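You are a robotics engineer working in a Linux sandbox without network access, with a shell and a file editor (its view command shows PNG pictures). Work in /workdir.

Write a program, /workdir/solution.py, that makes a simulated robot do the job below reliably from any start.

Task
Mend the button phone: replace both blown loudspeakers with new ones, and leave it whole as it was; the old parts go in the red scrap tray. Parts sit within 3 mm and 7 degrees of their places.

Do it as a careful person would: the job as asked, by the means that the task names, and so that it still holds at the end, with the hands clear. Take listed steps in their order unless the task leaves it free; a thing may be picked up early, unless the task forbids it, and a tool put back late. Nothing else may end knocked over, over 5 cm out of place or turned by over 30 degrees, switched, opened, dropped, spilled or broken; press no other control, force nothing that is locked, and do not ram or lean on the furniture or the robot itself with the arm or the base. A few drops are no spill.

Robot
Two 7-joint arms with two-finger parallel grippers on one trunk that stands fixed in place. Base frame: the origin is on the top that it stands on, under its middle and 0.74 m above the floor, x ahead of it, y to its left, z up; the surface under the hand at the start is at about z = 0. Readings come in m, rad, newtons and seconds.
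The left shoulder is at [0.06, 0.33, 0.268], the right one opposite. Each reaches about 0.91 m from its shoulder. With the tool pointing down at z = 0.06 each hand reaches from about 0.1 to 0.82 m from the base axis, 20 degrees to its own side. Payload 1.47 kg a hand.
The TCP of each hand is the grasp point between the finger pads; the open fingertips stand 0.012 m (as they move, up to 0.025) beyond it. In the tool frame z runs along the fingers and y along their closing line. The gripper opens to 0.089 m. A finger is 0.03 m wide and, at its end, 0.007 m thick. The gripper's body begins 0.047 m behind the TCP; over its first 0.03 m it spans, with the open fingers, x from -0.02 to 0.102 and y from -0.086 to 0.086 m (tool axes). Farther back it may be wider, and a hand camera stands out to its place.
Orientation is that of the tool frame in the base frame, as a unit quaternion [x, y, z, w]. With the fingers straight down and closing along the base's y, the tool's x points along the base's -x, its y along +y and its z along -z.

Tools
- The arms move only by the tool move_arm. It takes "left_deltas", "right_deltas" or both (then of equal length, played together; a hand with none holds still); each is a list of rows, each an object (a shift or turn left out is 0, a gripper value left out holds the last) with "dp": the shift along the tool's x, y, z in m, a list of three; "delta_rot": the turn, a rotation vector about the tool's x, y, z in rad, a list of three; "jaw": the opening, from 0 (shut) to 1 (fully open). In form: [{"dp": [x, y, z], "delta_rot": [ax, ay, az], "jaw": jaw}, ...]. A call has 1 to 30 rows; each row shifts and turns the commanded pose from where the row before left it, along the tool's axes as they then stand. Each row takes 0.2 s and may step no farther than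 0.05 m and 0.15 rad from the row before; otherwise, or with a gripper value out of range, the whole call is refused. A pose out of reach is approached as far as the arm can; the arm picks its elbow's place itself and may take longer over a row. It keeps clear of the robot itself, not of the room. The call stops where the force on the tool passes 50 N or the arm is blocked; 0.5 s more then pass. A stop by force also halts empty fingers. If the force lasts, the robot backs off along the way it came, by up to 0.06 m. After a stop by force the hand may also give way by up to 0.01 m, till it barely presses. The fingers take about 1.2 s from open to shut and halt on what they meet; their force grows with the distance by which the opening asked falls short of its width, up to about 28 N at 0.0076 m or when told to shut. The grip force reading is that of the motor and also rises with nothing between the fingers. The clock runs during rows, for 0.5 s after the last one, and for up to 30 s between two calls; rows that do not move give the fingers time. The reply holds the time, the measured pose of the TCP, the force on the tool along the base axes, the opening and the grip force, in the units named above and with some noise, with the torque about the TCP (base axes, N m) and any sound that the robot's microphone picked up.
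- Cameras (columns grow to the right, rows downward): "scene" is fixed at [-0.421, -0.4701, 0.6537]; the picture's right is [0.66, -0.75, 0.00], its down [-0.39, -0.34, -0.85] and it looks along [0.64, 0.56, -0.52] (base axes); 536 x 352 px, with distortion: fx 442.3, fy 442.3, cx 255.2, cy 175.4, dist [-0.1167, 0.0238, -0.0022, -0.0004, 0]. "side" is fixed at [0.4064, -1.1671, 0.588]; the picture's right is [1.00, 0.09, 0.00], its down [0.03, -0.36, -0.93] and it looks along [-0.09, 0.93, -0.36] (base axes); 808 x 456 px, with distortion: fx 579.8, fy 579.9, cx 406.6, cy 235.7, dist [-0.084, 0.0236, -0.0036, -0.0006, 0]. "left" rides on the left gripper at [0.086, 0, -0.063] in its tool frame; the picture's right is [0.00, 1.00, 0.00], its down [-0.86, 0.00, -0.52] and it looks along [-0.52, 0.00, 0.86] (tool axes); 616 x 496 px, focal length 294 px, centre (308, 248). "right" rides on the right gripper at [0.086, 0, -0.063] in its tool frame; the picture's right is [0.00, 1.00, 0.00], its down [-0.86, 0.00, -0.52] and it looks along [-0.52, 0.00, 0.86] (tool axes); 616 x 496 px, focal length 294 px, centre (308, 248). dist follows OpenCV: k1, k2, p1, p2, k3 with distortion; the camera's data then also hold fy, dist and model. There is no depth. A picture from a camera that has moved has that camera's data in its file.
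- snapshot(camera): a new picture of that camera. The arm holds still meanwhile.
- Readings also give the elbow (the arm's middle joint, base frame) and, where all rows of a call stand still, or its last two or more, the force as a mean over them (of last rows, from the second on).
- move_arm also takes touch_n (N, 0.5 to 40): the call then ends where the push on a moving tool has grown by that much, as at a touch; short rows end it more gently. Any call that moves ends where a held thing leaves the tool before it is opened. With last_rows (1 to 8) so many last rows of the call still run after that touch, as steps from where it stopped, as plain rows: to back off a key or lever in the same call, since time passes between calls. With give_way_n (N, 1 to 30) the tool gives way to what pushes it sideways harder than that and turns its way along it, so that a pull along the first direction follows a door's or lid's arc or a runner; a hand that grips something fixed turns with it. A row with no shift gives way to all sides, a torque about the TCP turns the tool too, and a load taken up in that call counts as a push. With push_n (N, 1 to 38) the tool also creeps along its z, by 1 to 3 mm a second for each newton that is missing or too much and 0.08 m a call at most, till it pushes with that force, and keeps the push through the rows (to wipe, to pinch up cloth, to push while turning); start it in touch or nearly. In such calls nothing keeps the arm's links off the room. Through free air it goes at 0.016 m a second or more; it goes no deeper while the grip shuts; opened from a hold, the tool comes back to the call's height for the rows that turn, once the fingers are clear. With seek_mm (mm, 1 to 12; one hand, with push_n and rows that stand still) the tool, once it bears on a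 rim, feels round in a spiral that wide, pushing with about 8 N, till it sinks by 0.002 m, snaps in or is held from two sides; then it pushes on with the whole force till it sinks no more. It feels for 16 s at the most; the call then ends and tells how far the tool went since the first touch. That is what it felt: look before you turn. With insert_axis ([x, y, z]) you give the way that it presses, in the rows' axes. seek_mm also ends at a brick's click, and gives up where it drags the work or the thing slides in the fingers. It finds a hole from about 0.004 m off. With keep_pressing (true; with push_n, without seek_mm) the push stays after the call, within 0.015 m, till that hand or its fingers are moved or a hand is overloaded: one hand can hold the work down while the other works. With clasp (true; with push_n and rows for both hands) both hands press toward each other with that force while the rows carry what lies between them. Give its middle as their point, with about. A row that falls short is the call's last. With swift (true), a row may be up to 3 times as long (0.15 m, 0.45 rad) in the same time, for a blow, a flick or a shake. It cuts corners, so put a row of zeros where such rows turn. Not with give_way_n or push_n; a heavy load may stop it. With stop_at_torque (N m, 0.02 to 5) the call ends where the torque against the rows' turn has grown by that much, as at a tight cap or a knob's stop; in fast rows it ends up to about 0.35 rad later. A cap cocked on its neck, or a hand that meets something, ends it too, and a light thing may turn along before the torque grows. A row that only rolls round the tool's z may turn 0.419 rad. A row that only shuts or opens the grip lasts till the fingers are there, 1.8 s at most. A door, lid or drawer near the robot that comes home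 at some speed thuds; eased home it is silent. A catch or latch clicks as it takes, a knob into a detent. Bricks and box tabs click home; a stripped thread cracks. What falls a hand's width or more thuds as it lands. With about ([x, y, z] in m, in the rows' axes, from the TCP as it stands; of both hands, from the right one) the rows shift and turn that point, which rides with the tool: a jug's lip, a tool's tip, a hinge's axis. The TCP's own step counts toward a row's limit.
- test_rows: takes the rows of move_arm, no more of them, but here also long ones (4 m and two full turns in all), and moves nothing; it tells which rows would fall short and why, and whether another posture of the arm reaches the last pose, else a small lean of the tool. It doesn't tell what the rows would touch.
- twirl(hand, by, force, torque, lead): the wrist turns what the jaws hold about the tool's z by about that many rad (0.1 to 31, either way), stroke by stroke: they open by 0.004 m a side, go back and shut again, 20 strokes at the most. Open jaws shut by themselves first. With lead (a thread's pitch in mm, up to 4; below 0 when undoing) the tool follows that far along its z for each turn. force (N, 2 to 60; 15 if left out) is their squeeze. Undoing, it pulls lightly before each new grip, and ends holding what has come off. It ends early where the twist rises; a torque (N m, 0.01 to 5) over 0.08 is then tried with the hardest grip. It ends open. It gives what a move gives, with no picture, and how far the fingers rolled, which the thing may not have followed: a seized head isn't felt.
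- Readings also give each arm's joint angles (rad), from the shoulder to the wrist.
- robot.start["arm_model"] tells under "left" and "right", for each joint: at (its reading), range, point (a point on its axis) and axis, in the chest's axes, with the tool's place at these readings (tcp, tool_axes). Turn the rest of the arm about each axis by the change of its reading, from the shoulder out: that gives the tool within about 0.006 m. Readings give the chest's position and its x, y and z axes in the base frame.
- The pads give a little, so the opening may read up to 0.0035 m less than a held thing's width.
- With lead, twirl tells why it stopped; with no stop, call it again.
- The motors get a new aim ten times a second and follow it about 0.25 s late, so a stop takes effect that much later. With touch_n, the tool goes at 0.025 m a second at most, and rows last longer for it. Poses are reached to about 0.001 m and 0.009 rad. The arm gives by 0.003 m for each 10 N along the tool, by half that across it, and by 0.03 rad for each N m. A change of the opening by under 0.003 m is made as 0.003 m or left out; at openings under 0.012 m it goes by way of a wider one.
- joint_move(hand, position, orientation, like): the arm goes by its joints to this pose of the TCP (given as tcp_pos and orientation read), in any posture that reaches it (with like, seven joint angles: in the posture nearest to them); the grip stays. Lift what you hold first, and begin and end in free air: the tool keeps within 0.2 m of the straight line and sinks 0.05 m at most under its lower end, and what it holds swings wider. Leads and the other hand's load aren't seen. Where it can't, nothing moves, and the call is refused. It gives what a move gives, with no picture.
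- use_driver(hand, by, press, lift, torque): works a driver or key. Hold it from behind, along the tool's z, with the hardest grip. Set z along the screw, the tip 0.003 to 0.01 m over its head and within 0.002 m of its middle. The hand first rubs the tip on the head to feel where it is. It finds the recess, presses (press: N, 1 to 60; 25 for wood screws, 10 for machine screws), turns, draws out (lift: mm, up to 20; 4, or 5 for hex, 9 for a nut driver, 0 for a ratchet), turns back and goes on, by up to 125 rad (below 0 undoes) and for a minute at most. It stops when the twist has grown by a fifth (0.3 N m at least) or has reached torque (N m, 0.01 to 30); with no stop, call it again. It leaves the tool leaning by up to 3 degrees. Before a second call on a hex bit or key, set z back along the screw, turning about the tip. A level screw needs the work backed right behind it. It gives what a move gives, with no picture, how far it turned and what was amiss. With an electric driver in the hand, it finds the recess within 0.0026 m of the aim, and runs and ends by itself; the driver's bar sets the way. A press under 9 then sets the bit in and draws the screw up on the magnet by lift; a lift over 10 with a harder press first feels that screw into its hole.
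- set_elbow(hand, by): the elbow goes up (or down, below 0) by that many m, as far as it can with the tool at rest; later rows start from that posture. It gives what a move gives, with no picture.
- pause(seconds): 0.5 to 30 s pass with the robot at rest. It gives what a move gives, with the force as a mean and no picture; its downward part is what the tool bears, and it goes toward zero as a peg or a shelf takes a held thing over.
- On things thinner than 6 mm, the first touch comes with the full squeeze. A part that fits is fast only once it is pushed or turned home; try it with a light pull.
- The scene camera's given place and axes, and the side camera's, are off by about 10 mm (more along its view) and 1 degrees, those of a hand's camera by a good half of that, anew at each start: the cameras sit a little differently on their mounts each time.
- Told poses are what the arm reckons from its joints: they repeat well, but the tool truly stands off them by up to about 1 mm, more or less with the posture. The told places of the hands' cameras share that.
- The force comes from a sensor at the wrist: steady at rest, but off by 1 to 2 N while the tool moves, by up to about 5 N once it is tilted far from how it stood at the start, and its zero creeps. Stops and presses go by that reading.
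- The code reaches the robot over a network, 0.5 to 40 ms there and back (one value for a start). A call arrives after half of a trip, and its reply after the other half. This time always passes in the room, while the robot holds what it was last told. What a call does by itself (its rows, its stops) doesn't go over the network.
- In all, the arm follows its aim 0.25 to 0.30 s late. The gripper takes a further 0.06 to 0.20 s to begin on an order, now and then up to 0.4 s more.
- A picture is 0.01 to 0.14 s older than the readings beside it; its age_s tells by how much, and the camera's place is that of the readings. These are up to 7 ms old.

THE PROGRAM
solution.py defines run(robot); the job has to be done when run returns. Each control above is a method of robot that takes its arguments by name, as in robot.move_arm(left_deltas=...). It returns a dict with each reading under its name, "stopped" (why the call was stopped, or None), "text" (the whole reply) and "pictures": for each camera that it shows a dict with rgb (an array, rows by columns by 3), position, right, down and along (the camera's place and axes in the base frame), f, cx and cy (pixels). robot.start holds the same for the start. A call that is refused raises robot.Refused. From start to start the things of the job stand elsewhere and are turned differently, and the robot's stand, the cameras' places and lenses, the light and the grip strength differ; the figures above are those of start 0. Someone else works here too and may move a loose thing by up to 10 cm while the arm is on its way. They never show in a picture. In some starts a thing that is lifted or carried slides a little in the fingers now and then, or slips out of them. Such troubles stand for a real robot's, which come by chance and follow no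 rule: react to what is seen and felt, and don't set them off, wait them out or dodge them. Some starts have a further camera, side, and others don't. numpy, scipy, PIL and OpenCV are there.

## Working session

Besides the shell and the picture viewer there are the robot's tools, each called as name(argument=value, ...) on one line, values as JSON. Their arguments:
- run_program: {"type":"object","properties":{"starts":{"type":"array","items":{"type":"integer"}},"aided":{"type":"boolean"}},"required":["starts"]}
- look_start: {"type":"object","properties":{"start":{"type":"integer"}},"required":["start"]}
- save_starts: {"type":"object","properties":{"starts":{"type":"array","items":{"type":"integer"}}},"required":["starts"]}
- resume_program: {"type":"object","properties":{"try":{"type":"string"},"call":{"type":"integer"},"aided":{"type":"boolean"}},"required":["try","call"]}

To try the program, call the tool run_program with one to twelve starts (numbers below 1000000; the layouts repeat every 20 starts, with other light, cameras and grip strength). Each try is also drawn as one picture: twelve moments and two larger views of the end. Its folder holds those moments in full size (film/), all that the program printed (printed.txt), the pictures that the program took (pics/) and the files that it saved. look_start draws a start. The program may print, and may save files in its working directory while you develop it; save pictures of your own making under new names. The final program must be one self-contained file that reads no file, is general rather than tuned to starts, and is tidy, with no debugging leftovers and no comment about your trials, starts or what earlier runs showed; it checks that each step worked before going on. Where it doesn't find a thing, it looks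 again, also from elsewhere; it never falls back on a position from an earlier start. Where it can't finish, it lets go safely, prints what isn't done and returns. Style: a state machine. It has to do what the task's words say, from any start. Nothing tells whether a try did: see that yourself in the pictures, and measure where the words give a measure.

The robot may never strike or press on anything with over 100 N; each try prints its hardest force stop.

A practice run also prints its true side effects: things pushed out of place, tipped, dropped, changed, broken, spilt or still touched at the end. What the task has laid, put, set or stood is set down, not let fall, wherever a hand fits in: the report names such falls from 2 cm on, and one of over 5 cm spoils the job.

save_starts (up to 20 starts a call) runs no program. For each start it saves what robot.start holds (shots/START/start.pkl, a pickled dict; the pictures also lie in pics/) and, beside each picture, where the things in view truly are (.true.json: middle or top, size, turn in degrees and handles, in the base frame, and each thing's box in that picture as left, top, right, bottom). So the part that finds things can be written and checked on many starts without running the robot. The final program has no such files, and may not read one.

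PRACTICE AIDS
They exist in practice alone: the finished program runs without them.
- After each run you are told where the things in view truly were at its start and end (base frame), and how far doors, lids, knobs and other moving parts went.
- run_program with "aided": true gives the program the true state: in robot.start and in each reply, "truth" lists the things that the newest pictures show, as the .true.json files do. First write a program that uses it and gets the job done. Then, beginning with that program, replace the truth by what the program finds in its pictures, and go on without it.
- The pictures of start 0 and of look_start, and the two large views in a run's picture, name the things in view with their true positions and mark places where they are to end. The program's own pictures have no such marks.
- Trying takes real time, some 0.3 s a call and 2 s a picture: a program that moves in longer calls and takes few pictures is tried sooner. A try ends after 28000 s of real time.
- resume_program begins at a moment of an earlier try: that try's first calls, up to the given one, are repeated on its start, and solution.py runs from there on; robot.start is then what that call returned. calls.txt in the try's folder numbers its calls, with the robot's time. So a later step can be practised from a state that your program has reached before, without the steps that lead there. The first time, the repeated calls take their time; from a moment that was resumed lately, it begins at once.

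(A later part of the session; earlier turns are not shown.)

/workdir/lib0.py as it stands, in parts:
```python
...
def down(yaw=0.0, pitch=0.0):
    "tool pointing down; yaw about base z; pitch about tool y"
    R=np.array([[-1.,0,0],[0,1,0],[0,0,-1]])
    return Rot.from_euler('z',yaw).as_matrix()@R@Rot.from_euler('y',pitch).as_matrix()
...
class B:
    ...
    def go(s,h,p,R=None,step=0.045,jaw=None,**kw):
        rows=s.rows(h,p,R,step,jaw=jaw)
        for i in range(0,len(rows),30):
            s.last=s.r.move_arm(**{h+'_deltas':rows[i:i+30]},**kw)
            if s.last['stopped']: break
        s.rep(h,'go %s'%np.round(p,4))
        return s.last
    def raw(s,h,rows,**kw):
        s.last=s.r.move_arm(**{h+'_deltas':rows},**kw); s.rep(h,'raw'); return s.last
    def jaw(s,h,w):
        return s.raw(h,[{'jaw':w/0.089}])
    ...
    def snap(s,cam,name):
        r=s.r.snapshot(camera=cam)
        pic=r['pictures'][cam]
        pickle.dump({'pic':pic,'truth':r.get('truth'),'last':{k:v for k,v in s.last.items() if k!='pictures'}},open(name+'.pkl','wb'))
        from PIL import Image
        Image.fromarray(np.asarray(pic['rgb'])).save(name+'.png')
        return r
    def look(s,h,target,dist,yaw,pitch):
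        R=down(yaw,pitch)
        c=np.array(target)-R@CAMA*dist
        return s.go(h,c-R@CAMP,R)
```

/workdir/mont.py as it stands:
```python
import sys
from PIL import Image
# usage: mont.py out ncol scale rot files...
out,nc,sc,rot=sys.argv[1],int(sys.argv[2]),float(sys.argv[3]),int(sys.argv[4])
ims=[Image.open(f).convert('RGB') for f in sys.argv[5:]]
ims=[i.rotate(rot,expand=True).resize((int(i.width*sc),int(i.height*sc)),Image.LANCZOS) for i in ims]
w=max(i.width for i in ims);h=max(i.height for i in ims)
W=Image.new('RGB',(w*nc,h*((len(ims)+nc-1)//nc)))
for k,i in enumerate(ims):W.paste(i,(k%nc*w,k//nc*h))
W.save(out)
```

```bash
cd /workdir; cut -c1-260 runs/003_start0/printed.txt | grep -v 'go .*0.0[34] *\]'; tail -3 runs/003_start0/calls.txt
```

```text
raw -> 4.0 [0.3898, 0.2502, 0.0604] [-0.707, 0.708, -0.001, 0.002] F [-0.1, -0.1, -0.1] T [0.01, -0.01, 0.0] w 0.0888 0.1 None [] ["left joints allow a turn about the tool's z of: [2.443, -4.363]"]
go [0.39  0.25  0.005] -> 9.2 [0.3901, 0.2504, 0.0127] [0.709, -0.705, 0.0, -0.001] F [0.2, -0.1, 0.5] T [0.01, 0.01, 0.01] w 0.0888 0.1 stopped in row 20 (left hand): the force on the tool changed by as much as was asked; the commanded pose now lies on the ro
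TOUCH 0.089 -> 10.2 [0.39, 0.2504, 0.0127] [0.71, -0.705, 0.0, -0.001] F [0.3, -0.1, 0.5] T [0.0, 0.0, 0.02] w 0.0888 0.0 None [] []
raw -> 12.3 [0.39, 0.2495, 0.0399] [-0.707, 0.708, -0.001, 0.002] F [-0.1, -0.1, 0.1] T [0.02, -0.01, 0.0] w 0.0748 0.0 None [] ["left joints allow a turn about the tool's z of: [2.443, -4.363]"]
go [0.39  0.25  0.005] -> 16.6 [0.3909, 0.2501, 0.0177] [-0.707, 0.708, -0.001, -0.002] F [0.0, 0.1, 1.0] T [0.05, -0.06, 0.01] w 0.0752 0.3 stopped in row 15 (left hand): the force on the tool changed by as much as was asked; the commanded pose now lies on th
TOUCH 0.075 -> 17.6 [0.3908, 0.2501, 0.0177] [-0.707, 0.708, -0.001, -0.002] F [0.5, 0.3, 1.0] T [0.07, -0.08, 0.01] w 0.0752 0.7 None [] []
raw -> 19.6 [0.3889, 0.25, 0.0396] [0.71, -0.705, 0.0, -0.002] F [-0.2, -0.1, -0.2] T [0.0, -0.02, 0.0] w 0.06 0.1 None [] ["left joints allow a turn about the tool's z of: [2.443, -4.363]"]
go [0.39  0.25  0.005] -> 23.2 [0.391, 0.2496, 0.0213] [-0.707, 0.708, 0.001, -0.002] F [-1.1, -0.3, 1.5] T [0.06, -0.06, 0.01] w 0.06 0.0 stopped in row 12 (left hand): the force on the tool changed by as much as was asked; the commanded pose now lies on the 
TOUCH 0.060 -> 24.2 [0.3909, 0.2496, 0.0213] [-0.707, 0.708, 0.0, -0.001] F [-1.2, -0.2, 1.6] T [0.07, -0.07, 0.03] w 0.06 0.0 None [] []
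raw -> 26.1 [0.3898, 0.2505, 0.04] [-0.707, 0.708, 0.0, 0.0] F [-0.1, -0.2, 0.0] T [0.02, -0.02, 0.01] w 0.05 0.1 None [] ["left joints allow a turn about the tool's z of: [2.443, -4.363]"]
go [0.39  0.25  0.005] -> 29.2 [0.3899, 0.25, 0.0232] [-0.707, 0.708, 0.0, 0.0] F [-0.4, 0.1, 1.1] T [0.01, -0.04, 0.0] w 0.05 0.0 stopped in row 9 (left hand): the force on the tool changed by as much as was asked; the commanded pose now lies on the row's lin
TOUCH 0.050 -> 30.2 [0.3899, 0.25, 0.0232] [-0.707, 0.708, 0.0, 0.0] F [-0.2, 0.1, 0.7] T [0.01, -0.04, 0.01] w 0.05 0.1 None [] []
raw -> 32.2 [0.3899, 0.2501, 0.0398] [-0.707, 0.708, 0.0, 0.0] F [-0.2, 0.0, -0.1] T [0.01, -0.02, 0.01] w 0.04 0.1 None [] ["left joints allow a turn about the tool's z of: [2.443, -4.363]"]
go [0.39  0.25  0.005] -> 35.0 [0.3896, 0.25, 0.0245] [-0.707, 0.708, 0.0, 0.0] F [0.2, -0.3, 0.5] T [0.02, 0.0, 0.01] w 0.04 0.1 stopped in row 7 (left hand): the force on the tool changed by as much as was asked; the commanded pose now lies on the row's line
TOUCH 0.040 -> 36.0 [0.3896, 0.25, 0.0245] [-0.707, 0.708, 0.0, 0.0] F [0.3, -0.3, 0.4] T [0.01, -0.01, 0.01] w 0.04 0.0 None [] []
raw -> 37.8 [0.3907, 0.2495, 0.0393] [0.71, -0.705, 0.001, -0.001] F [-0.3, 0.0, -0.1] T [-0.01, -0.05, 0.0] w 0.03 0.0 None [] ["left joints allow a turn about the tool's z of: [2.443, -4.363]"]
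go [0.39  0.25  0.005] -> 40.5 [0.3895, 0.2509, 0.0252] [-0.707, 0.708, -0.001, 0.001] F [0.0, -0.2, 0.2] T [0.03, -0.03, 0.0] w 0.03 0.0 stopped in row 7 (left hand): the force on the tool changed by as much as was asked; the commanded pose now lies on the ro
TOUCH 0.030 -> 41.5 [0.3902, 0.2503, 0.0251] [-0.707, 0.708, -0.001, 0.001] F [-0.2, -0.4, 0.2] T [0.01, -0.01, 0.01] w 0.03 0.1 None [] []
raw -> 43.2 [0.3896, 0.25, 0.0397] [-0.707, 0.708, 0.003, 0.001] F [-0.2, -0.2, 0.0] T [0.03, -0.01, 0.0] w 0.022 0.0 None [] ["left joints allow a turn about the tool's z of: [2.443, -4.363]"]
go [0.39  0.25  0.005] -> 45.9 [0.3896, 0.2492, 0.0256] [-0.706, 0.708, -0.001, 0.001] F [-0.1, 0.3, 0.8] T [0.02, -0.01, 0.01] w 0.022 0.1 stopped in row 7 (left hand): the force on the tool changed by as much as was asked; the commanded pose now lies on the 
TOUCH 0.022 -> 46.9 [0.3897, 0.2492, 0.0256] [-0.706, 0.708, -0.001, 0.001] F [-0.3, 0.5, 0.8] T [0.02, -0.01, 0.0] w 0.022 0.2 None [] []
raw -> 48.9 [0.3903, 0.2504, 0.0399] [-0.706, 0.708, -0.001, 0.0] F [-0.1, -0.2, -0.1] T [0.03, -0.02, 0.0] w 0.0 23.0 None [] ["left joints allow a turn about the tool's z of: [2.443, -4.363]"]
go [0.39  0.25  0.005] -> 51.6 [0.3904, 0.2506, 0.0248] [0.708, -0.706, -0.002, 0.001] F [-0.4, -0.3, 0.2] T [0.03, -0.03, 0.0] w 0.0 23.0 stopped in row 7 (left hand): the force on the tool changed by as much as was asked; the commanded pose now lies on the r
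TOUCH 0.000 -> 52.7 [0.3904, 0.2506, 0.0248] [0.708, -0.706, -0.002, 0.001] F [-0.3, -0.3, 0.3] T [0.04, -0.03, 0.01] w 0.0 23.1 None [] []
go [0.39 0.25 0.08] -> 54.8 [0.3902, 0.2505, 0.0808] [-0.707, 0.708, -0.001, 0.002] F [-0.2, -0.1, -0.1] T [0.02, -0.03, 0.01] w 0.0752 0.0 None [] ["left joints allow a turn about the tool's z of: [2.443, -4.363]"]
go [0.275 0.16  0.09 ] -> 56.1 [0.2742, 0.1596, 0.0895] [0.707, -0.707, -0.002, -0.002] F [-0.1, -0.3, 0.0] T [0.04, 0.0, 0.0] w 0.0752 0.0 None [] ["left joints allow a turn about the tool's z of: [2.967, -4.712]"]
42 54.8 s move_arm
43 56.1 s move_arm
44 56.2 s snapshot
```

```bash
cd /workdir; sed -i "s/,L\['stopped'\],list(L.get('pictures',{})), \[l for l in L\['text'\].split('\\\\n') if not l.startswith(('left_','right_','chest','t:'))\])/,[l[:150] for l in L['text'].split('\\\\n') if not l.startswith(('left','right','chest','t:'))])/" lib0.py; grep -n "print(t" lib0.py
cat > e3.py <<'E'
def tr(r,names=None):
    for t in r.get('truth') or []:
        if 'centre' in t and not any(k in t['name'] for k in('leaflet','tray','board')): print('   ',t['name'],t['centre'],t['size'],t['yaw'],t['tilt'],t['foot_top_z'],{k:v for k,v in t.items() if k not in('name','centre','size','yaw','tilt','foot_top_z','box')})
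def run(robot):
    b=B(robot); h='left'
    R=down(np.pi/2)
    b.go(h,[0.275,0.16,0.056],R)
    b.raw(h,[{'jaw':0.0}])
    b.snap(h,'g0')
    for i in range(8):
        b.raw(h,[{'dp':[0,0,-0.001]}]*2)
    b.go(h,[0.275,0.16,0.12],R)
    tr(b.snap(h,'g1'))
    b.go(h,[0.39,0.25,0.12],R)
    b.go('right',[0.33,0.05,0.22],down(0,0.3))
    tr(b.snap('right','r0'))
    b.go('right',[0.35,-0.2,0.25],down())
    b.go(h,[0.39,0.25,0.04],R)
    b.go(h,[0.39,0.25,0.01],R,step=0.001,touch_n=3)
    b.jaw(h,0.075)
    b.go(h,[0.39,0.25,0.12],R,jaw=1)
    tr(b.snap(h,'g2'))
    b.look(h,[0.275,0.16,0.04],0.15,0,0.545); tr(b.snap('left','ph1'))
    b.look(h,[0.275,0.16,0.04],0.15,0,0); b.snap('left','ph0')
    b.look(h,[0.275,0.16,0.03],0.17,0,-0.45); b.snap('left','ph2')
    b.go(h,[0.275,0.16,0.12],R)
    b.look(h,[0.275,0.16,0.04],0.15,np.pi/2,0); b.snap('left','ph3')
E
cat lib0.py e3.py > solution.py
```

```text
39:        print(t,'->',L['t'],L[h+'_tcp_pos'],L[h+'_orientation'],'F',L[h+'_contact_force'],'T',L[h+'_wrist_torque'],'w',L[h+'_grip_width'],L[h+'_grip_force'],[l[:150] for l in L['text'].split('\n') if not l.startswith(('left','right','chest','t:'))])
```

resume_program(try="003_start0", call=43, aided=true)

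```text
start 0: the program ran to its end; ended at 94 s after 31 calls; force stops 0; side effects: none; picture: runs/004_start0/film.png
truly, at the start (base frame, m): new loudspeaker middle [0.077, -0.058, 0.005], turned 178.0 degrees; new loudspeaker middle [0.397, 0.078, 0.005], turned 174.0 degrees; button phone body middle [0.275, 0.16, 0.024], turned -90.0 degrees; green back cover middle [0.275, 0.16, 0.038], turned -90.0 degrees; red scrap tray top [0.275, -0.225, 0.004], turned -90.0 degrees; spares board middle [0.275, -0.06, 0.004], turned -90.0 degrees; button phone leaflet middle [0.638, 0.102, 0.133], turned -96.0 degrees; red scrap tray middle [0.275, -0.225, 0.013], turned -90.0 degrees
truly, at the end (base frame, m): new loudspeaker middle [0.077, -0.058, 0.005], turned 178.0 degrees; new loudspeaker middle [0.397, 0.078, 0.005], turned 174.0 degrees; thick phone battery middle [0.275, 0.16, 0.036], turned -90.0 degrees; button phone body middle [0.275, 0.16, 0.024], turned -90.0 degrees; grey inner cover middle [0.275, 0.16, 0.035], turned -90.0 degrees; green back cover middle [0.389, 0.251, 0.008], turned -90.0 degrees; red scrap tray top [0.275, -0.225, 0.004], turned -90.0 degrees; spares board middle [0.275, -0.06, 0.004], turned -90.0 degrees; red scrap tray middle [0.275, -0.225, 0.013], turned -90.0 degrees; button phone leaflet middle [0.638, 0.102, 0.133], turned -96.0 degrees
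0888 0.0 []
go [0.39 0.25 0.04] -> 76.4 [0.39, 0.2505, 0.0399] [-0.705, 0.71, 0.001, -0.003] F [-0.2, -0.2, -0.2] T [0.02, -0.04, 0.01] w 0.058 26.7 []
go [0.39 0.25 0.01] -> 80.1 [0.39, 0.2506, 0.0265] [-0.707, 0.707, 0.001, 0.001] F [-0.2, 0.0, 0.6] T [-0.01, 0.0, 0.0] w 0.058 26.8 ["stopped in row 16 (left hand): the force on the tool changed by as much as was asked; the commanded pose now lies on the row's line, as far along as t"]
raw -> 81.5 [0.39, 0.2506, 0.0265] [-0.707, 0.707, 0.001, 0.001] F [-0.3, -0.2, -0.1] T [0.03, -0.03, 0.0] w 0.0752 0.2 []
go [0.39 0.25 0.12] -> 82.7 [0.3898, 0.2509, 0.1205] [-0.707, 0.707, 0.001, 0.0] F [-0.3, 0.0, 0.2] T [-0.02, -0.02, -0.01] w 0.0888 0.0 []
    new loudspeaker [0.077, -0.058, 0.005] [0.022, 0.022, 0.01] 178.0 0 [0.0, 0.01] {}
    new loudspeaker [0.397, 0.078, 0.005] [0.022, 0.022, 0.01] 174.0 0 [0.0, 0.01] {}
    thick phone battery [0.275, 0.16, 0.036] [0.065, 0.043, 0.011] -90.0 0 [0.031, 0.042] {}
    button phone body [0.275, 0.16, 0.024] [0.142, 0.058, 0.015] -90.0 0 [0.016, 0.031] {}
    grey inner cover [0.275, 0.16, 0.035] [0.134, 0.051, 0.014] -90.0 0 [0.029, 0.042] {}
    green back cover [0.389, 0.251, 0.008] [0.142, 0.058, 0.015] -90.0 0 [0.0, 0.015] {}
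go [0.3159 0.16   0.0915] -> 86.1 [0.3163, 0.1599, 0.0911] [0.001, 0.963, 0.001, -0.271] F [0.3, -0.3, 0.3] T [0.03, 0.04, -0.01] w 0.0888 0.1 []
    new loudspeaker [0.077, -0.058, 0.005] [0.022, 0.022, 0.01] 178.0 0 [0.0, 0.01] {}
    new loudspeaker [0.397, 0.078, 0.005] [0.022, 0.022, 0.01] 174.0 0 [0.0, 0.01] {}
    thick phone battery [0.275, 0.16, 0.036] [0.065, 0.043, 0.011] -90.0 0 [0.031, 0.042] {}
    button phone body [0.275, 0.16, 0.024] [0.142, 0.058, 0.015] -90.0 0 [0.016, 0.031] {}
    grey inner cover [0.275, 0.16, 0.035] [0.134, 0.051, 0.014] -90.0 0 [0.029, 0.042] {}
    green back cover [0.389, 0.251, 0.008] [0.142, 0.058, 0.015] -90.0 0 [0.0, 0.015] {}
go [0.2833 0.16   0.1052] -> 87.9 [0.2827, 0.16, 0.1053] [0.001, 1.0, -0.001, 0.001] F [-0.2, -0.3, 0.2] T [0.04, 0.0, 0.01] w 0.0888 0.1 []
go [0.2373 0.16   0.1033] -> 89.7 [0.2382, 0.1597, 0.1031] [-0.001, 0.975, 0.001, 0.224] F [-0.7, -0.7, -0.1] T [0.09, -0.1, 0.03] w 0.0888 0.0 []
go [0.275 0.16  0.12 ] -> 93.1 [0.2743, 0.1602, 0.1198] [0.708, -0.707, -0.001, 0.001] F [-0.5, -0.3, -0.1] T [0.04, -0.08, 0.0] w 0.0888 0.1 []
go [0.275  0.1683 0.1052] -> 93.9 [0.2755, 0.1681, 0.1051] [0.707, -0.707, 0.002, 0.001] F [-0.2, -0.6, 0.2] T [0.09, -0.03, 0.0] w 0.0888 0.0 []
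```

```bash
cd /workdir; d=$(ls -d runs/* | tail -1); cut -c1-260 $d/printed.txt; tail -3 $d/calls.txt; cd $d; python3 ../../mont.py ../../tmp/a.png 3 1.05 180 g0.png g1.png r0.png g2.png ph0.png ph1.png ph2.png ph3.png
```

```text
go [0.275 0.16  0.056] -> 56.9 [0.2761, 0.1593, 0.0562] [0.708, -0.707, -0.002, 0.005] F [-0.4, 0.0, -0.2] T [0.01, -0.04, 0.0] w 0.0752 0.1 []
raw -> 58.9 [0.2754, 0.16, 0.0565] [0.708, -0.706, -0.001, 0.004] F [-4.4, -0.1, 1.9] T [-0.02, -0.08, 0.04] w 0.058 26.8 []
raw -> 60.0 [0.2754, 0.16, 0.0565] [0.708, -0.706, -0.001, 0.004] F [-2.1, -2.3, -4.6] T [-0.04, -0.1, 0.04] w 0.058 26.3 []
raw -> 61.0 [0.2754, 0.16, 0.0565] [0.708, -0.706, -0.001, 0.004] F [-0.1, -4.2, -10.8] T [-0.07, -0.13, 0.04] w 0.058 27.0 []
raw -> 62.0 [0.2764, 0.1597, 0.062] [0.708, -0.706, -0.002, 0.003] F [-0.9, 0.0, -0.5] T [0.02, -0.03, 0.01] w 0.058 27.4 ['heard: pop']
raw -> 63.0 [0.2764, 0.1598, 0.0642] [0.708, -0.706, -0.001, 0.004] F [-0.6, 0.0, -0.5] T [0.0, -0.04, 0.01] w 0.058 26.8 []
raw -> 63.9 [0.2762, 0.1598, 0.0664] [0.708, -0.706, -0.002, 0.003] F [-0.3, -0.2, -0.5] T [0.02, -0.03, 0.0] w 0.058 27.0 []
raw -> 64.9 [0.2762, 0.1598, 0.0686] [0.708, -0.706, -0.001, 0.004] F [-0.2, -0.2, -0.4] T [0.02, -0.02, 0.0] w 0.058 27.1 []
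raw -> 65.9 [0.2761, 0.16, 0.0704] [0.708, -0.706, -0.001, 0.004] F [-0.2, -0.1, -0.4] T [0.02, -0.02, 0.0] w 0.058 27.7 []
raw -> 66.8 [0.2762, 0.1601, 0.0724] [0.708, -0.706, -0.002, 0.003] F [-0.1, -0.2, -0.3] T [0.04, -0.01, 0.0] w 0.058 26.6 []
go [0.275 0.16  0.12 ] -> 67.8 [0.2741, 0.1605, 0.1199] [0.707, -0.707, 0.002, -0.001] F [-0.2, -0.3, -0.4] T [0.04, -0.03, 0.0] w 0.058 26.7 []
    new loudspeaker [0.077, -0.058, 0.005] [0.022, 0.022, 0.01] 178.0 0 [0.0, 0.01] {}
    new loudspeaker [0.397, 0.078, 0.005] [0.022, 0.022, 0.01] 174.0 0 [0.0, 0.01] {}
    button phone body [0.275, 0.16, 0.024] [0.142, 0.058, 0.015] -90.0 0 [0.016, 0.031] {}
    grey inner cover [0.275, 0.16, 0.035] [0.134, 0.051, 0.014] -90.0 0 [0.029, 0.042] {}
    green back cover [0.274, 0.161, 0.101] [0.142, 0.058, 0.015] -90.0 1 [0.093, 0.109] {}
go [0.39 0.25 0.12] -> 70.2 [0.3905, 0.2486, 0.1198] [0.707, -0.707, 0.003, -0.001] F [-0.4, -0.2, -0.3] T [0.03, -0.06, 0.01] w 0.058 27.2 []
go [0.33 0.05 0.22] -> 71.8 [0.33, 0.0504, 0.2193] [0.0, 0.989, -0.001, -0.15] F [0.3, 0.8, 0.3] T [-0.1, 0.0, 0.04] w 0.0888 0.2 []
    new loudspeaker [0.077, -0.058, 0.005] [0.022, 0.022, 0.01] 178.0 0 [0.0, 0.01] {}
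    new loudspeaker [0.397, 0.078, 0.005] [0.022, 0.022, 0.01] 174.0 0 [0.0, 0.01] {}
    thick phone battery [0.275, 0.16, 0.036] [0.065, 0.043, 0.011] -90.0 0 [0.031, 0.042] {}
    button phone body [0.275, 0.16, 0.024] [0.142, 0.058, 0.015] -90.0 0 [0.016, 0.031] {}
    grey inner cover [0.275, 0.16, 0.035] [0.134, 0.051, 0.014] -90.0 0 [0.029, 0.042] {}
    green back cover [0.39, 0.249, 0.101] [0.142, 0.058, 0.015] -90.0 1 [0.093, 0.109] {}
go [ 0.35 -0.2   0.25] -> 74.5 [0.3505, -0.1991, 0.2499] [0.001, 1.0, 0.001, 0.0] F [-0.2, 0.1, 0.3] T [-0.02, -0.04, 0.01] w 0.0888 0.0 []
go [0.39 0.25 0.04] -> 76.4 [0.39, 0.2505, 0.0399] [-0.705, 0.71, 0.001, -0.003] F [-0.2, -0.2, -0.2] T [0.02, -0.04, 0.01] w 0.058 26.7 []
go [0.39 0.25 0.01] -> 80.1 [0.39, 0.2506, 0.0265] [-0.707, 0.707, 0.001, 0.001] F [-0.2, 0.0, 0.6] T [-0.01, 0.0, 0.0] w 0.058 26.8 ["stopped in row 16 (left hand): the force on the tool changed by as much as was asked; the commanded pose now lies on the row'
raw -> 81.5 [0.39, 0.2506, 0.0265] [-0.707, 0.707, 0.001, 0.001] F [-0.3, -0.2, -0.1] T [0.03, -0.03, 0.0] w 0.0752 0.2 []
go [0.39 0.25 0.12] -> 82.7 [0.3898, 0.2509, 0.1205] [-0.707, 0.707, 0.001, 0.0] F [-0.3, 0.0, 0.2] T [-0.02, -0.02, -0.01] w 0.0888 0.0 []
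    new loudspeaker [0.077, -0.058, 0.005] [0.022, 0.022, 0.01] 178.0 0 [0.0, 0.01] {}
    new loudspeaker [0.397, 0.078, 0.005] [0.022, 0.022, 0.01] 174.0 0 [0.0, 0.01] {}
    thick phone battery [0.275, 0.16, 0.036] [0.065, 0.043, 0.011] -90.0 0 [0.031, 0.042] {}
    button phone body [0.275, 0.16, 0.024] [0.142, 0.058, 0.015] -90.0 0 [0.016, 0.031] {}
    grey inner cover [0.275, 0.16, 0.035] [0.134, 0.051, 0.014] -90.0 0 [0.029, 0.042] {}
    green back cover [0.389, 0.251, 0.008] [0.142, 0.058, 0.015] -90.0 0 [0.0, 0.015] {}
go [0.3159 0.16   0.0915] -> 86.1 [0.3163, 0.1599, 0.0911] [0.001, 0.963, 0.001, -0.271] F [0.3, -0.3, 0.3] T [0.03, 0.04, -0.01] w 0.0888 0.1 []
    new loudspeaker [0.077, -0.058, 0.005] [0.022, 0.022, 0.01] 178.0 0 [0.0, 0.01] {}
    new loudspeaker [0.397, 0.078, 0.005] [0.022, 0.022, 0.01] 174.0 0 [0.0, 0.01] {}
    thick phone battery [0.275, 0.16, 0.036] [0.065, 0.043, 0.011] -90.0 0 [0.031, 0.042] {}
    button phone body [0.275, 0.16, 0.024] [0.142, 0.058, 0.015] -90.0 0 [0.016, 0.031] {}
    grey inner cover [0.275, 0.16, 0.035] [0.134, 0.051, 0.014] -90.0 0 [0.029, 0.042] {}
    green back cover [0.389, 0.251, 0.008] [0.142, 0.058, 0.015] -90.0 0 [0.0, 0.015] {}
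go [0.2833 0.16   0.1052] -> 87.9 [0.2827, 0.16, 0.1053] [0.001, 1.0, -0.001, 0.001] F [-0.2, -0.3, 0.2] T [0.04, 0.0, 0.01] w 0.0888 0.1 []
go [0.2373 0.16   0.1033] -> 89.7 [0.2382, 0.1597, 0.1031] [-0.001, 0.975, 0.001, 0.224] F [-0.7, -0.7, -0.1] T [0.09, -0.1, 0.03] w 0.0888 0.0 []
go [0.275 0.16  0.12 ] -> 93.1 [0.2743, 0.1602, 0.1198] [0.708, -0.707, -0.001, 0.001] F [-0.5, -0.3, -0.1] T [0.04, -0.08, 0.0] w 0.0888 0.1 []
go [0.275  0.1683 0.1052] -> 93.9 [0.2755, 0.1681, 0.1051] [0.707, -0.707, 0.002, 0.001] F [-0.2, -0.6, 0.2] T [0.09, -0.03, 0.0] w 0.0888 0.0 []
72 93.1 s move_arm
73 93.9 s move_arm
74 93.9 s snapshot
```

View /workdir/tmp/a.png

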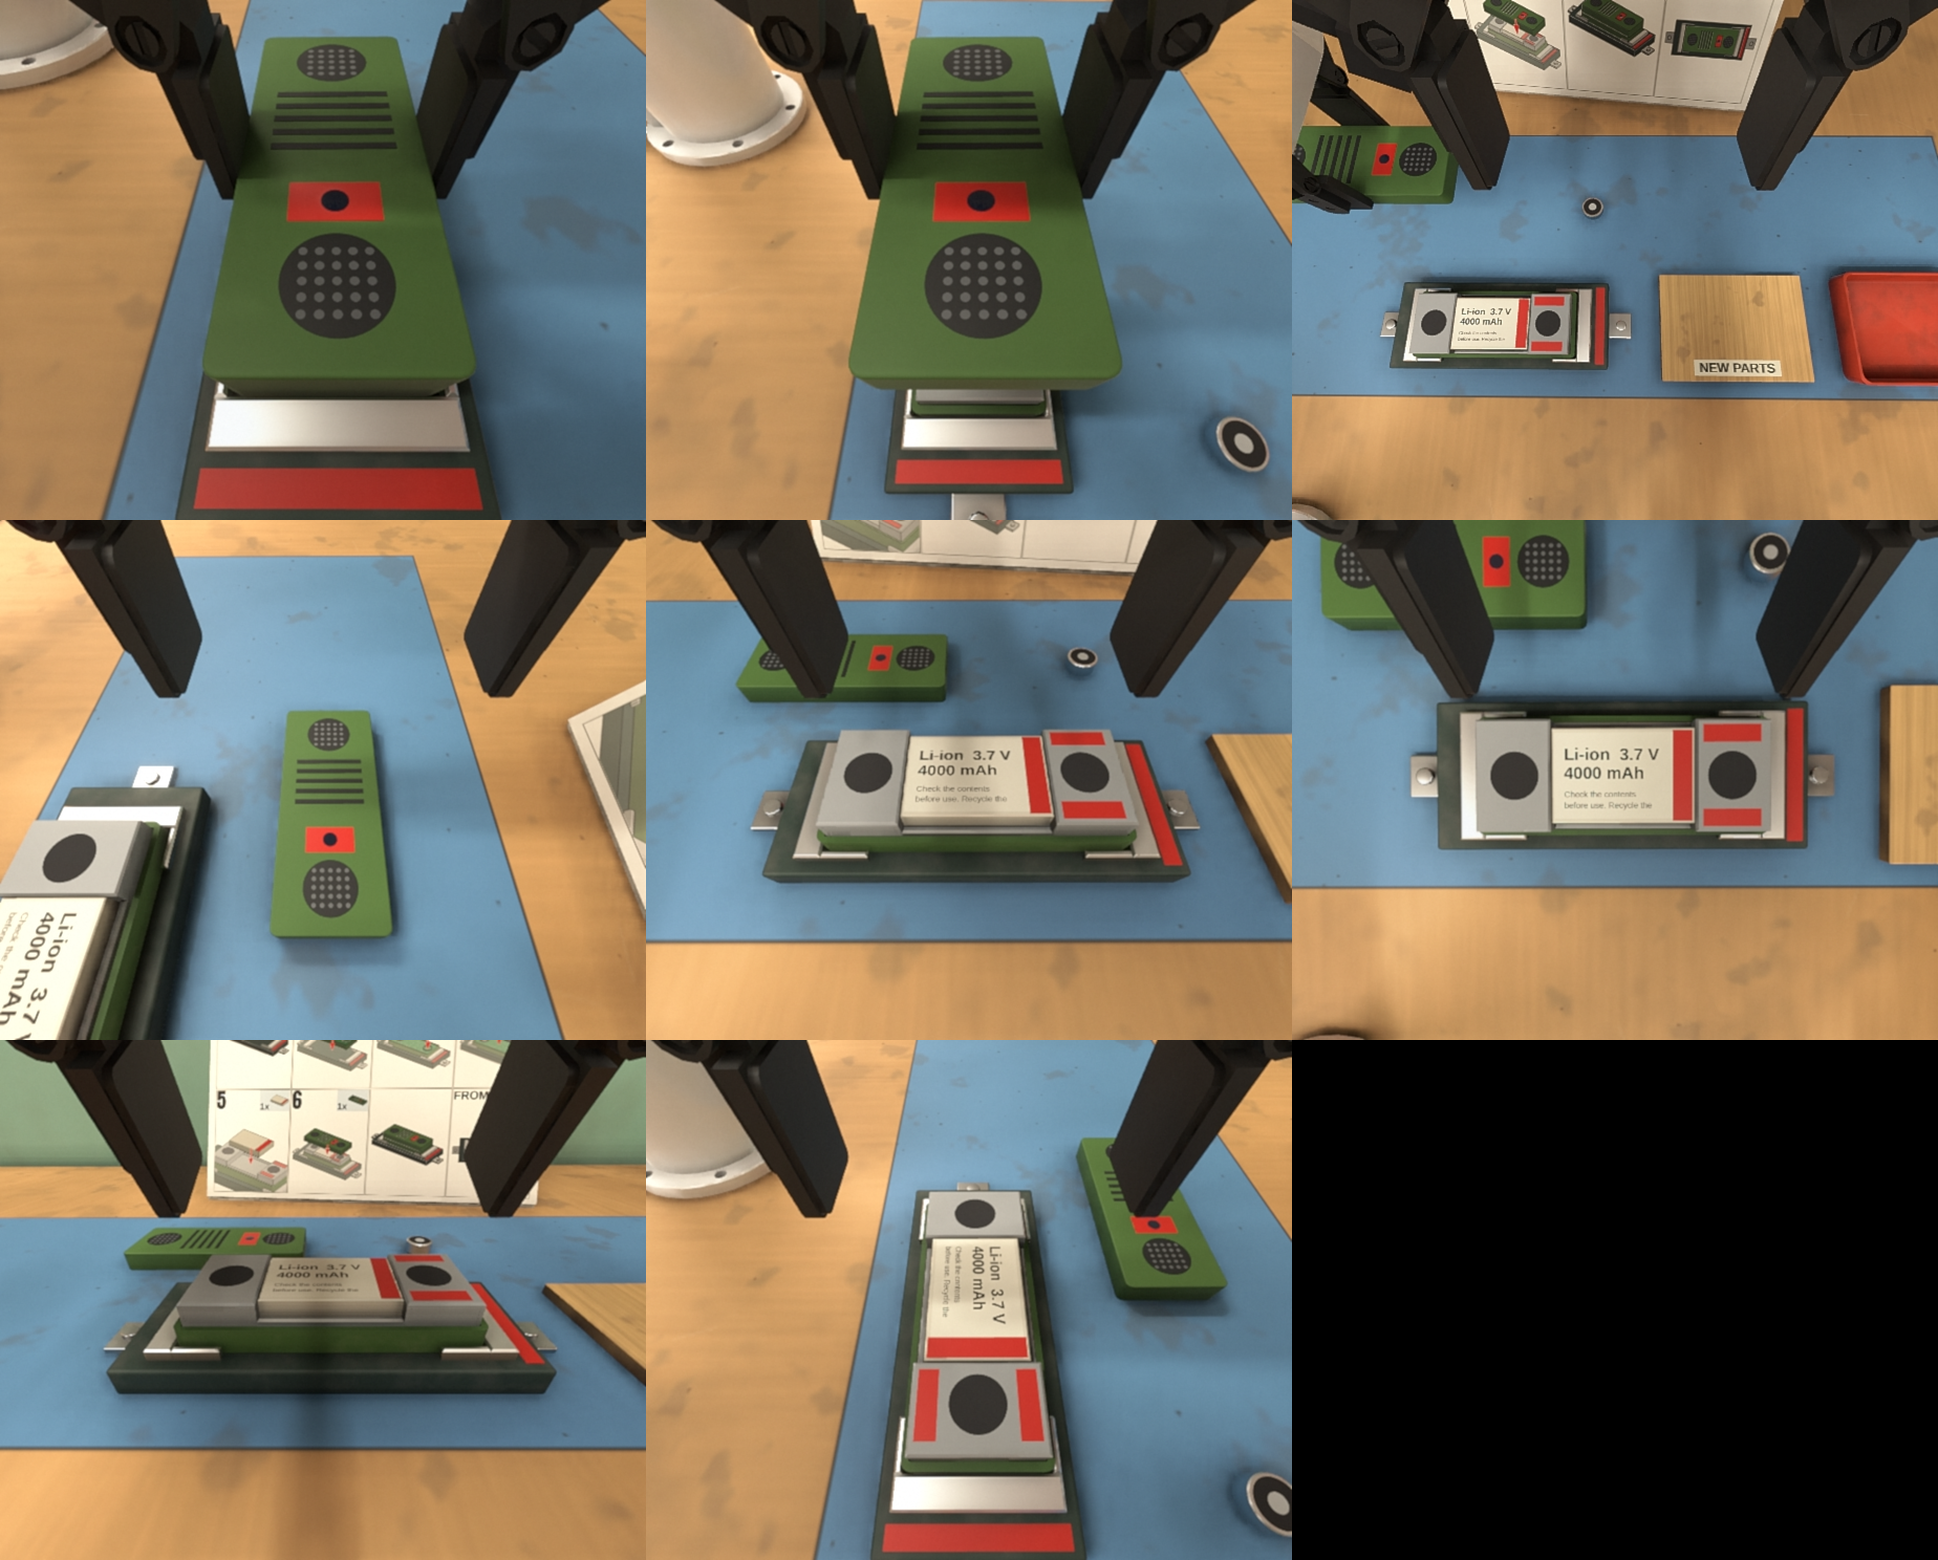

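```bash
cd /workdir; cat > crop.py <<'E'
import sys
from PIL import Image
# crop.py out scale file x0 y0 x1 y1 [file ...] (coordinates in the picture turned by 180)
out,sc=sys.argv[1],float(sys.argv[2]); a=sys.argv[3:]
ims=[]
for i in range(0,len(a),5):
    im=Image.open(a[i]).convert('RGB').rotate(180).crop(tuple(map(int,a[i+1:i+5])))
    ims.append(im.resize((int(im.width*sc),int(im.height*sc)),Image.BICUBIC))
W=Image.new('RGB',(max(i.width for i in ims),sum(i.height for i in ims)));y=0
for i in ims: W.paste(i,(0,y));y+=i.height
W.save(out)
E
d=runs/004_start0; python3 crop.py tmp/a.png 3.5 $d/ph2.png 120 190 520 330 $d/ph0.png 120 190 520 340
```

```text
(no output)
```

View /workdir/tmp/a.png

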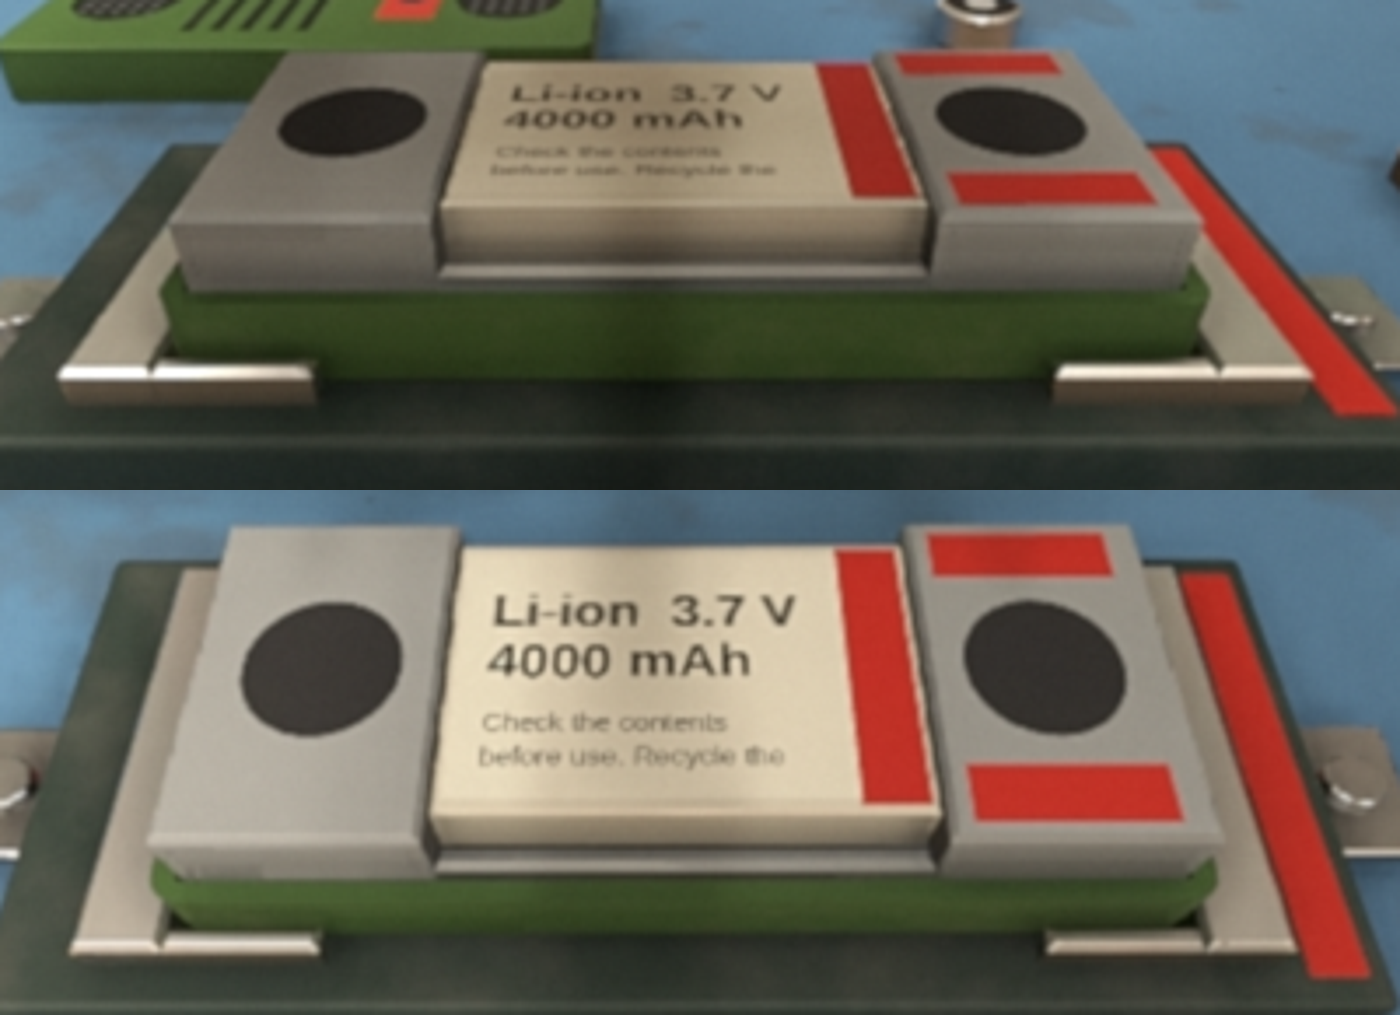

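```bash
cd /workdir; cat >> lib0.py <<'E'
def tr(r,names=None):
    print('   ',' | '.join(f"{t['name']} {t['centre']} {t['yaw']} t{t['tilt']}" for t in r.get('truth') or [] if 'centre' in t and (any(k in t['name'] for k in names) if names else not any(k in t['name'] for k in('leaflet','tray','board')))))
def _rep(s,h,t):
    L=s.last
    print(t[:2],L['t'],L[h+'_tcp_pos'],'F',L[h+'_contact_force'],'T',L[h+'_wrist_torque'],'w',L[h+'_grip_width'],L[h+'_grip_force'],*[l[:110] for l in L['text'].split('\n') if not l.startswith(('left','right','chest','t:'))])
B.rep=_rep
E
cat > e4.py <<'E'
def run(robot):
    b=B(robot); h='left'
    R=down(np.pi/2)
    b.go(h,[0.275,0.16,0.075],R,jaw=0.055/0.089)
    b.go(h,[0.275,0.16,0.0585],R)
    b.go(h,[0.275,0.16,0.0585],R)
    b.raw(h,[{'jaw':0.0}])
    b.snap(h,'g0')
    for i in range(5):
        b.raw(h,[{'dp':[0,0,-0.001]}]*2)
    b.go(h,[0.275,0.16,0.09],R)
    tr(b.snap(h,'g1'),['batt','inner'])
    b.go(h,[0.275,0.36,0.09],R)
    b.go(h,[0.275,0.36,0.04],R)
    b.go(h,[0.275,0.36,0.01],R,step=0.001,touch_n=3)
    b.jaw(h,0.06)
    b.go(h,[0.275,0.36,0.1],R)
    b.look(h,[0.275,0.16,0.04],0.15,0,0); b.snap('left','ph0')
    b.look(h,[0.275,0.16,0.04],0.15,np.pi/2,0); b.snap('left','ph3')
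    b.go(h,[0.275,0.21,0.075],R,jaw=0.065/0.089)
    b.go(h,[0.275,0.21,0.056],R)
    b.go(h,[0.275,0.21,0.056],R)
    b.raw(h,[{'jaw':0.0}])
    b.snap(h,'g2')
    for i in range(7):
        b.raw(h,[{'dp':[0,0,-0.001]}]*2)
    b.go(h,[0.275,0.21,0.09],R)
    r=b.snap(h,'g3'); tr(r)
    print([t for t in r['truth'] if 'blown' in t['name']])
E
cat lib0.py e4.py > solution.py
```

```text
(no output)
```

resume_program(try="004_start0", call=73, aided=true)

```text
start 0: the program ran to its end; ended at 132 s after 35 calls; force stops 0; side effects: fx inner is still touched; picture: runs/005_start0/film.png
truly, at the start (base frame, m): new loudspeaker middle [0.077, -0.058, 0.005], turned 178.0 degrees; new loudspeaker middle [0.397, 0.078, 0.005], turned 174.0 degrees; button phone body middle [0.275, 0.16, 0.024], turned -90.0 degrees; green back cover middle [0.275, 0.16, 0.038], turned -90.0 degrees; red scrap tray top [0.275, -0.225, 0.004], turned -90.0 degrees; spares board middle [0.275, -0.06, 0.004], turned -90.0 degrees; button phone leaflet middle [0.638, 0.102, 0.133], turned -96.0 degrees; red scrap tray middle [0.275, -0.225, 0.013], turned -90.0 degrees
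truly, at the end (base frame, m): new loudspeaker middle [0.077, -0.058, 0.005], turned 178.0 degrees; new loudspeaker middle [0.397, 0.078, 0.005], turned 174.0 degrees; thick phone battery middle [0.275, 0.361, 0.006], turned -90.0 degrees; button phone body middle [0.275, 0.16, 0.024], turned -90.0 degrees; grey inner cover middle [0.275, 0.16, 0.069], turned -90.0 degrees; green back cover middle [0.389, 0.251, 0.008], turned -90.0 degrees; blown loudspeaker middle [0.275, 0.209, 0.033], turned -90.0 degrees; blown loudspeaker middle [0.275, 0.111, 0.033], turned -90.0 degrees; red scrap tray top [0.275, -0.225, 0.004], turned -90.0 degrees; red scrap tray middle [0.275, -0.225, 0.013], turned -90.0 degrees; spares board middle [0.275, -0.06, 0.004], turned -90.0 degrees; button phone leaflet middle [0.638, 0.102, 0.133], turned -96.0 degrees
0.0428 27.2
ra 102.6 [0.2752, 0.159, 0.066] F [-0.3, -0.5, -0.7] T [0.07, -0.03, 0.01] w 0.0428 27.2
ra 103.6 [0.2749, 0.159, 0.0684] F [-0.2, -0.4, -0.7] T [0.06, -0.03, -0.01] w 0.0428 27.4
go 104.3 [0.2746, 0.1607, 0.0904] F [-0.2, -0.4, -0.7] T [0.05, -0.03, 0.0] w 0.0428 26.9
    thick phone battery [0.274, 0.161, 0.068] -90.0 t1 | grey inner cover [0.275, 0.16, 0.035] -90.0 t0
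go 106.1 [0.2755, 0.3595, 0.0902] F [-0.2, -0.5, -0.5] T [0.07, -0.04, 0.0] w 0.0428 27.5
go 107.1 [0.2744, 0.3603, 0.0395] F [-0.4, -0.5, -0.6] T [0.06, -0.04, 0.0] w 0.0428 27.7
go 110.5 [0.2747, 0.3604, 0.0278] F [-0.4, -0.5, 0.4] T [0.04, -0.01, 0.0] w 0.0428 27.6 stopped in row 15 (left hand): the force on the tool changed by as much as was asked; the commanded pose now l
ra 111.7 [0.2747, 0.3604, 0.0278] F [-0.3, -0.4, 0.1] T [0.07, -0.04, 0.01] w 0.06 0.1
go 112.7 [0.276, 0.3597, 0.1008] F [-0.4, -0.3, 0.0] T [0.04, -0.07, 0.0] w 0.06 0.1
go 115.8 [0.2844, 0.1594, 0.1043] F [0.1, -0.6, 0.1] T [0.09, 0.01, -0.01] w 0.06 0.1
go 119.2 [0.2748, 0.1689, 0.105] F [-0.1, -0.4, 0.3] T [0.06, -0.04, 0.01] w 0.06 0.0
go 120.4 [0.2751, 0.2106, 0.0754] F [-0.4, -0.5, 0.2] T [0.08, -0.06, 0.01] w 0.0652 0.1
go 121.2 [0.2747, 0.2096, 0.0561] F [-0.2, -0.5, 0.2] T [0.07, -0.04, 0.0] w 0.0652 0.1
go 122.0 [0.2745, 0.21, 0.0563] F [-0.3, -0.4, 0.2] T [0.07, -0.05, 0.01] w 0.0652 0.2
ra 123.9 [0.2753, 0.2103, 0.0565] F [-0.3, -0.3, 0.4] T [0.07, -0.05, 0.01] w 0.0512 27.7
ra 125.1 [0.2752, 0.2103, 0.0566] F [0.5, -1.3, -3.1] T [0.08, -0.07, 0.01] w 0.0512 27.2
ra 126.0 [0.2751, 0.2099, 0.0598] F [-0.7, -0.5, 0.0] T [0.08, -0.08, 0.01] w 0.0512 27.8 heard: pop
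ra 127.0 [0.2746, 0.2098, 0.0623] F [-0.3, -0.4, -0.1] T [0.07, -0.04, 0.0] w 0.0512 27.0
ra 128.0 [0.2746, 0.2098, 0.0644] F [-0.3, -0.5, -0.2] T [0.07, -0.05, 0.01] w 0.0512 27.4
ra 129.0 [0.2745, 0.2102, 0.0663] F [-0.5, -0.5, -0.1] T [0.09, -0.07, 0.0] w 0.0512 28.4
ra 129.9 [0.2749, 0.2093, 0.068] F [-0.4, -0.4, 0.0] T [0.06, -0.05, 0.0] w 0.0512 27.4
ra 130.9 [0.2747, 0.2095, 0.0703] F [-0.3, -0.5, 0.1] T [0.08, -0.04, 0.0] w 0.0512 27.2
go 131.7 [0.2748, 0.2103, 0.0898] F [-0.3, -0.6, 0.1] T [0.08, -0.05, -0.01] w 0.0512 27.6
    new loudspeaker [0.077, -0.058, 0.005] 178.0 t0 | new loudspeaker [0.397, 0.078, 0.005] 174.0 t0 | thick phone battery [0.275, 0.361, 0.006] -90.0 t0 | button phone body [0.275, 0.16, 0.024] -90.0 t0 | grey inner cover [0.275, 0.16, 0.069] -90.0 t0 | green back cover [0.389, 0.251, 0.008] -90.0 t0
[]
```

```bash
cd /workdir; d=$(ls -d runs/* | tail -1); head -22 $d/printed.txt; tail -3 $d/calls.txt; cd $d; python3 ../../mont.py ../../tmp/a.png 3 1.0 180 g0.png g1.png ph0.png ph3.png g2.png g3.png
```

```text
go 95.2 [0.2747, 0.161, 0.0758] F [-0.2, -0.3, 0.1] T [0.05, -0.02, 0.01] w 0.0548 0.1
go 96.0 [0.2755, 0.1602, 0.0581] F [-0.2, -0.2, 0.2] T [0.03, -0.03, 0.01] w 0.0548 0.1
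go 96.7 [0.2744, 0.1595, 0.058] F [-0.3, -0.3, 0.2] T [0.04, -0.04, 0.0] w 0.0548 0.2
ra 98.5 [0.2745, 0.1595, 0.0581] F [-0.2, -0.3, 0.3] T [0.05, -0.03, 0.0] w 0.0428 27.4
ra 99.7 [0.2746, 0.1598, 0.0602] F [-0.4, -0.3, -0.6] T [0.05, -0.05, 0.0] w 0.0428 27.8
ra 100.6 [0.2747, 0.1596, 0.0621] F [-0.4, -0.2, -0.6] T [0.03, -0.04, 0.0] w 0.0428 27.3
ra 101.6 [0.2746, 0.1598, 0.0639] F [-0.2, -0.4, -0.7] T [0.05, -0.03, 0.0] w 0.0428 27.2
ra 102.6 [0.2752, 0.159, 0.066] F [-0.3, -0.5, -0.7] T [0.07, -0.03, 0.01] w 0.0428 27.2
ra 103.6 [0.2749, 0.159, 0.0684] F [-0.2, -0.4, -0.7] T [0.06, -0.03, -0.01] w 0.0428 27.4
go 104.3 [0.2746, 0.1607, 0.0904] F [-0.2, -0.4, -0.7] T [0.05, -0.03, 0.0] w 0.0428 26.9
    thick phone battery [0.274, 0.161, 0.068] -90.0 t1 | grey inner cover [0.275, 0.16, 0.035] -90.0 t0
go 106.1 [0.2755, 0.3595, 0.0902] F [-0.2, -0.5, -0.5] T [0.07, -0.04, 0.0] w 0.0428 27.5
go 107.1 [0.2744, 0.3603, 0.0395] F [-0.4, -0.5, -0.6] T [0.06, -0.04, 0.0] w 0.0428 27.7
go 110.5 [0.2747, 0.3604, 0.0278] F [-0.4, -0.5, 0.4] T [0.04, -0.01, 0.0] w 0.0428 27.6 stopped in row 15 (left hand): the force on the tool changed by as much as was asked; the commanded pose now l
ra 111.7 [0.2747, 0.3604, 0.0278] F [-0.3, -0.4, 0.1] T [0.07, -0.04, 0.01] w 0.06 0.1
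go 112.7 [0.276, 0.3597, 0.1008] F [-0.4, -0.3, 0.0] T [0.04, -0.07, 0.0] w 0.06 0.1
go 115.8 [0.2844, 0.1594, 0.1043] F [0.1, -0.6, 0.1] T [0.09, 0.01, -0.01] w 0.06 0.1
go 119.2 [0.2748, 0.1689, 0.105] F [-0.1, -0.4, 0.3] T [0.06, -0.04, 0.01] w 0.06 0.0
go 120.4 [0.2751, 0.2106, 0.0754] F [-0.4, -0.5, 0.2] T [0.08, -0.06, 0.01] w 0.0652 0.1
go 121.2 [0.2747, 0.2096, 0.0561] F [-0.2, -0.5, 0.2] T [0.07, -0.04, 0.0] w 0.0652 0.1
go 122.0 [0.2745, 0.21, 0.0563] F [-0.3, -0.4, 0.2] T [0.07, -0.05, 0.01] w 0.0652 0.2
ra 123.9 [0.2753, 0.2103, 0.0565] F [-0.3, -0.3, 0.4] T [0.07, -0.05, 0.01] w 0.0512 27.7
106 130.9 s move_arm
107 131.7 s move_arm
108 131.7 s snapshot
```

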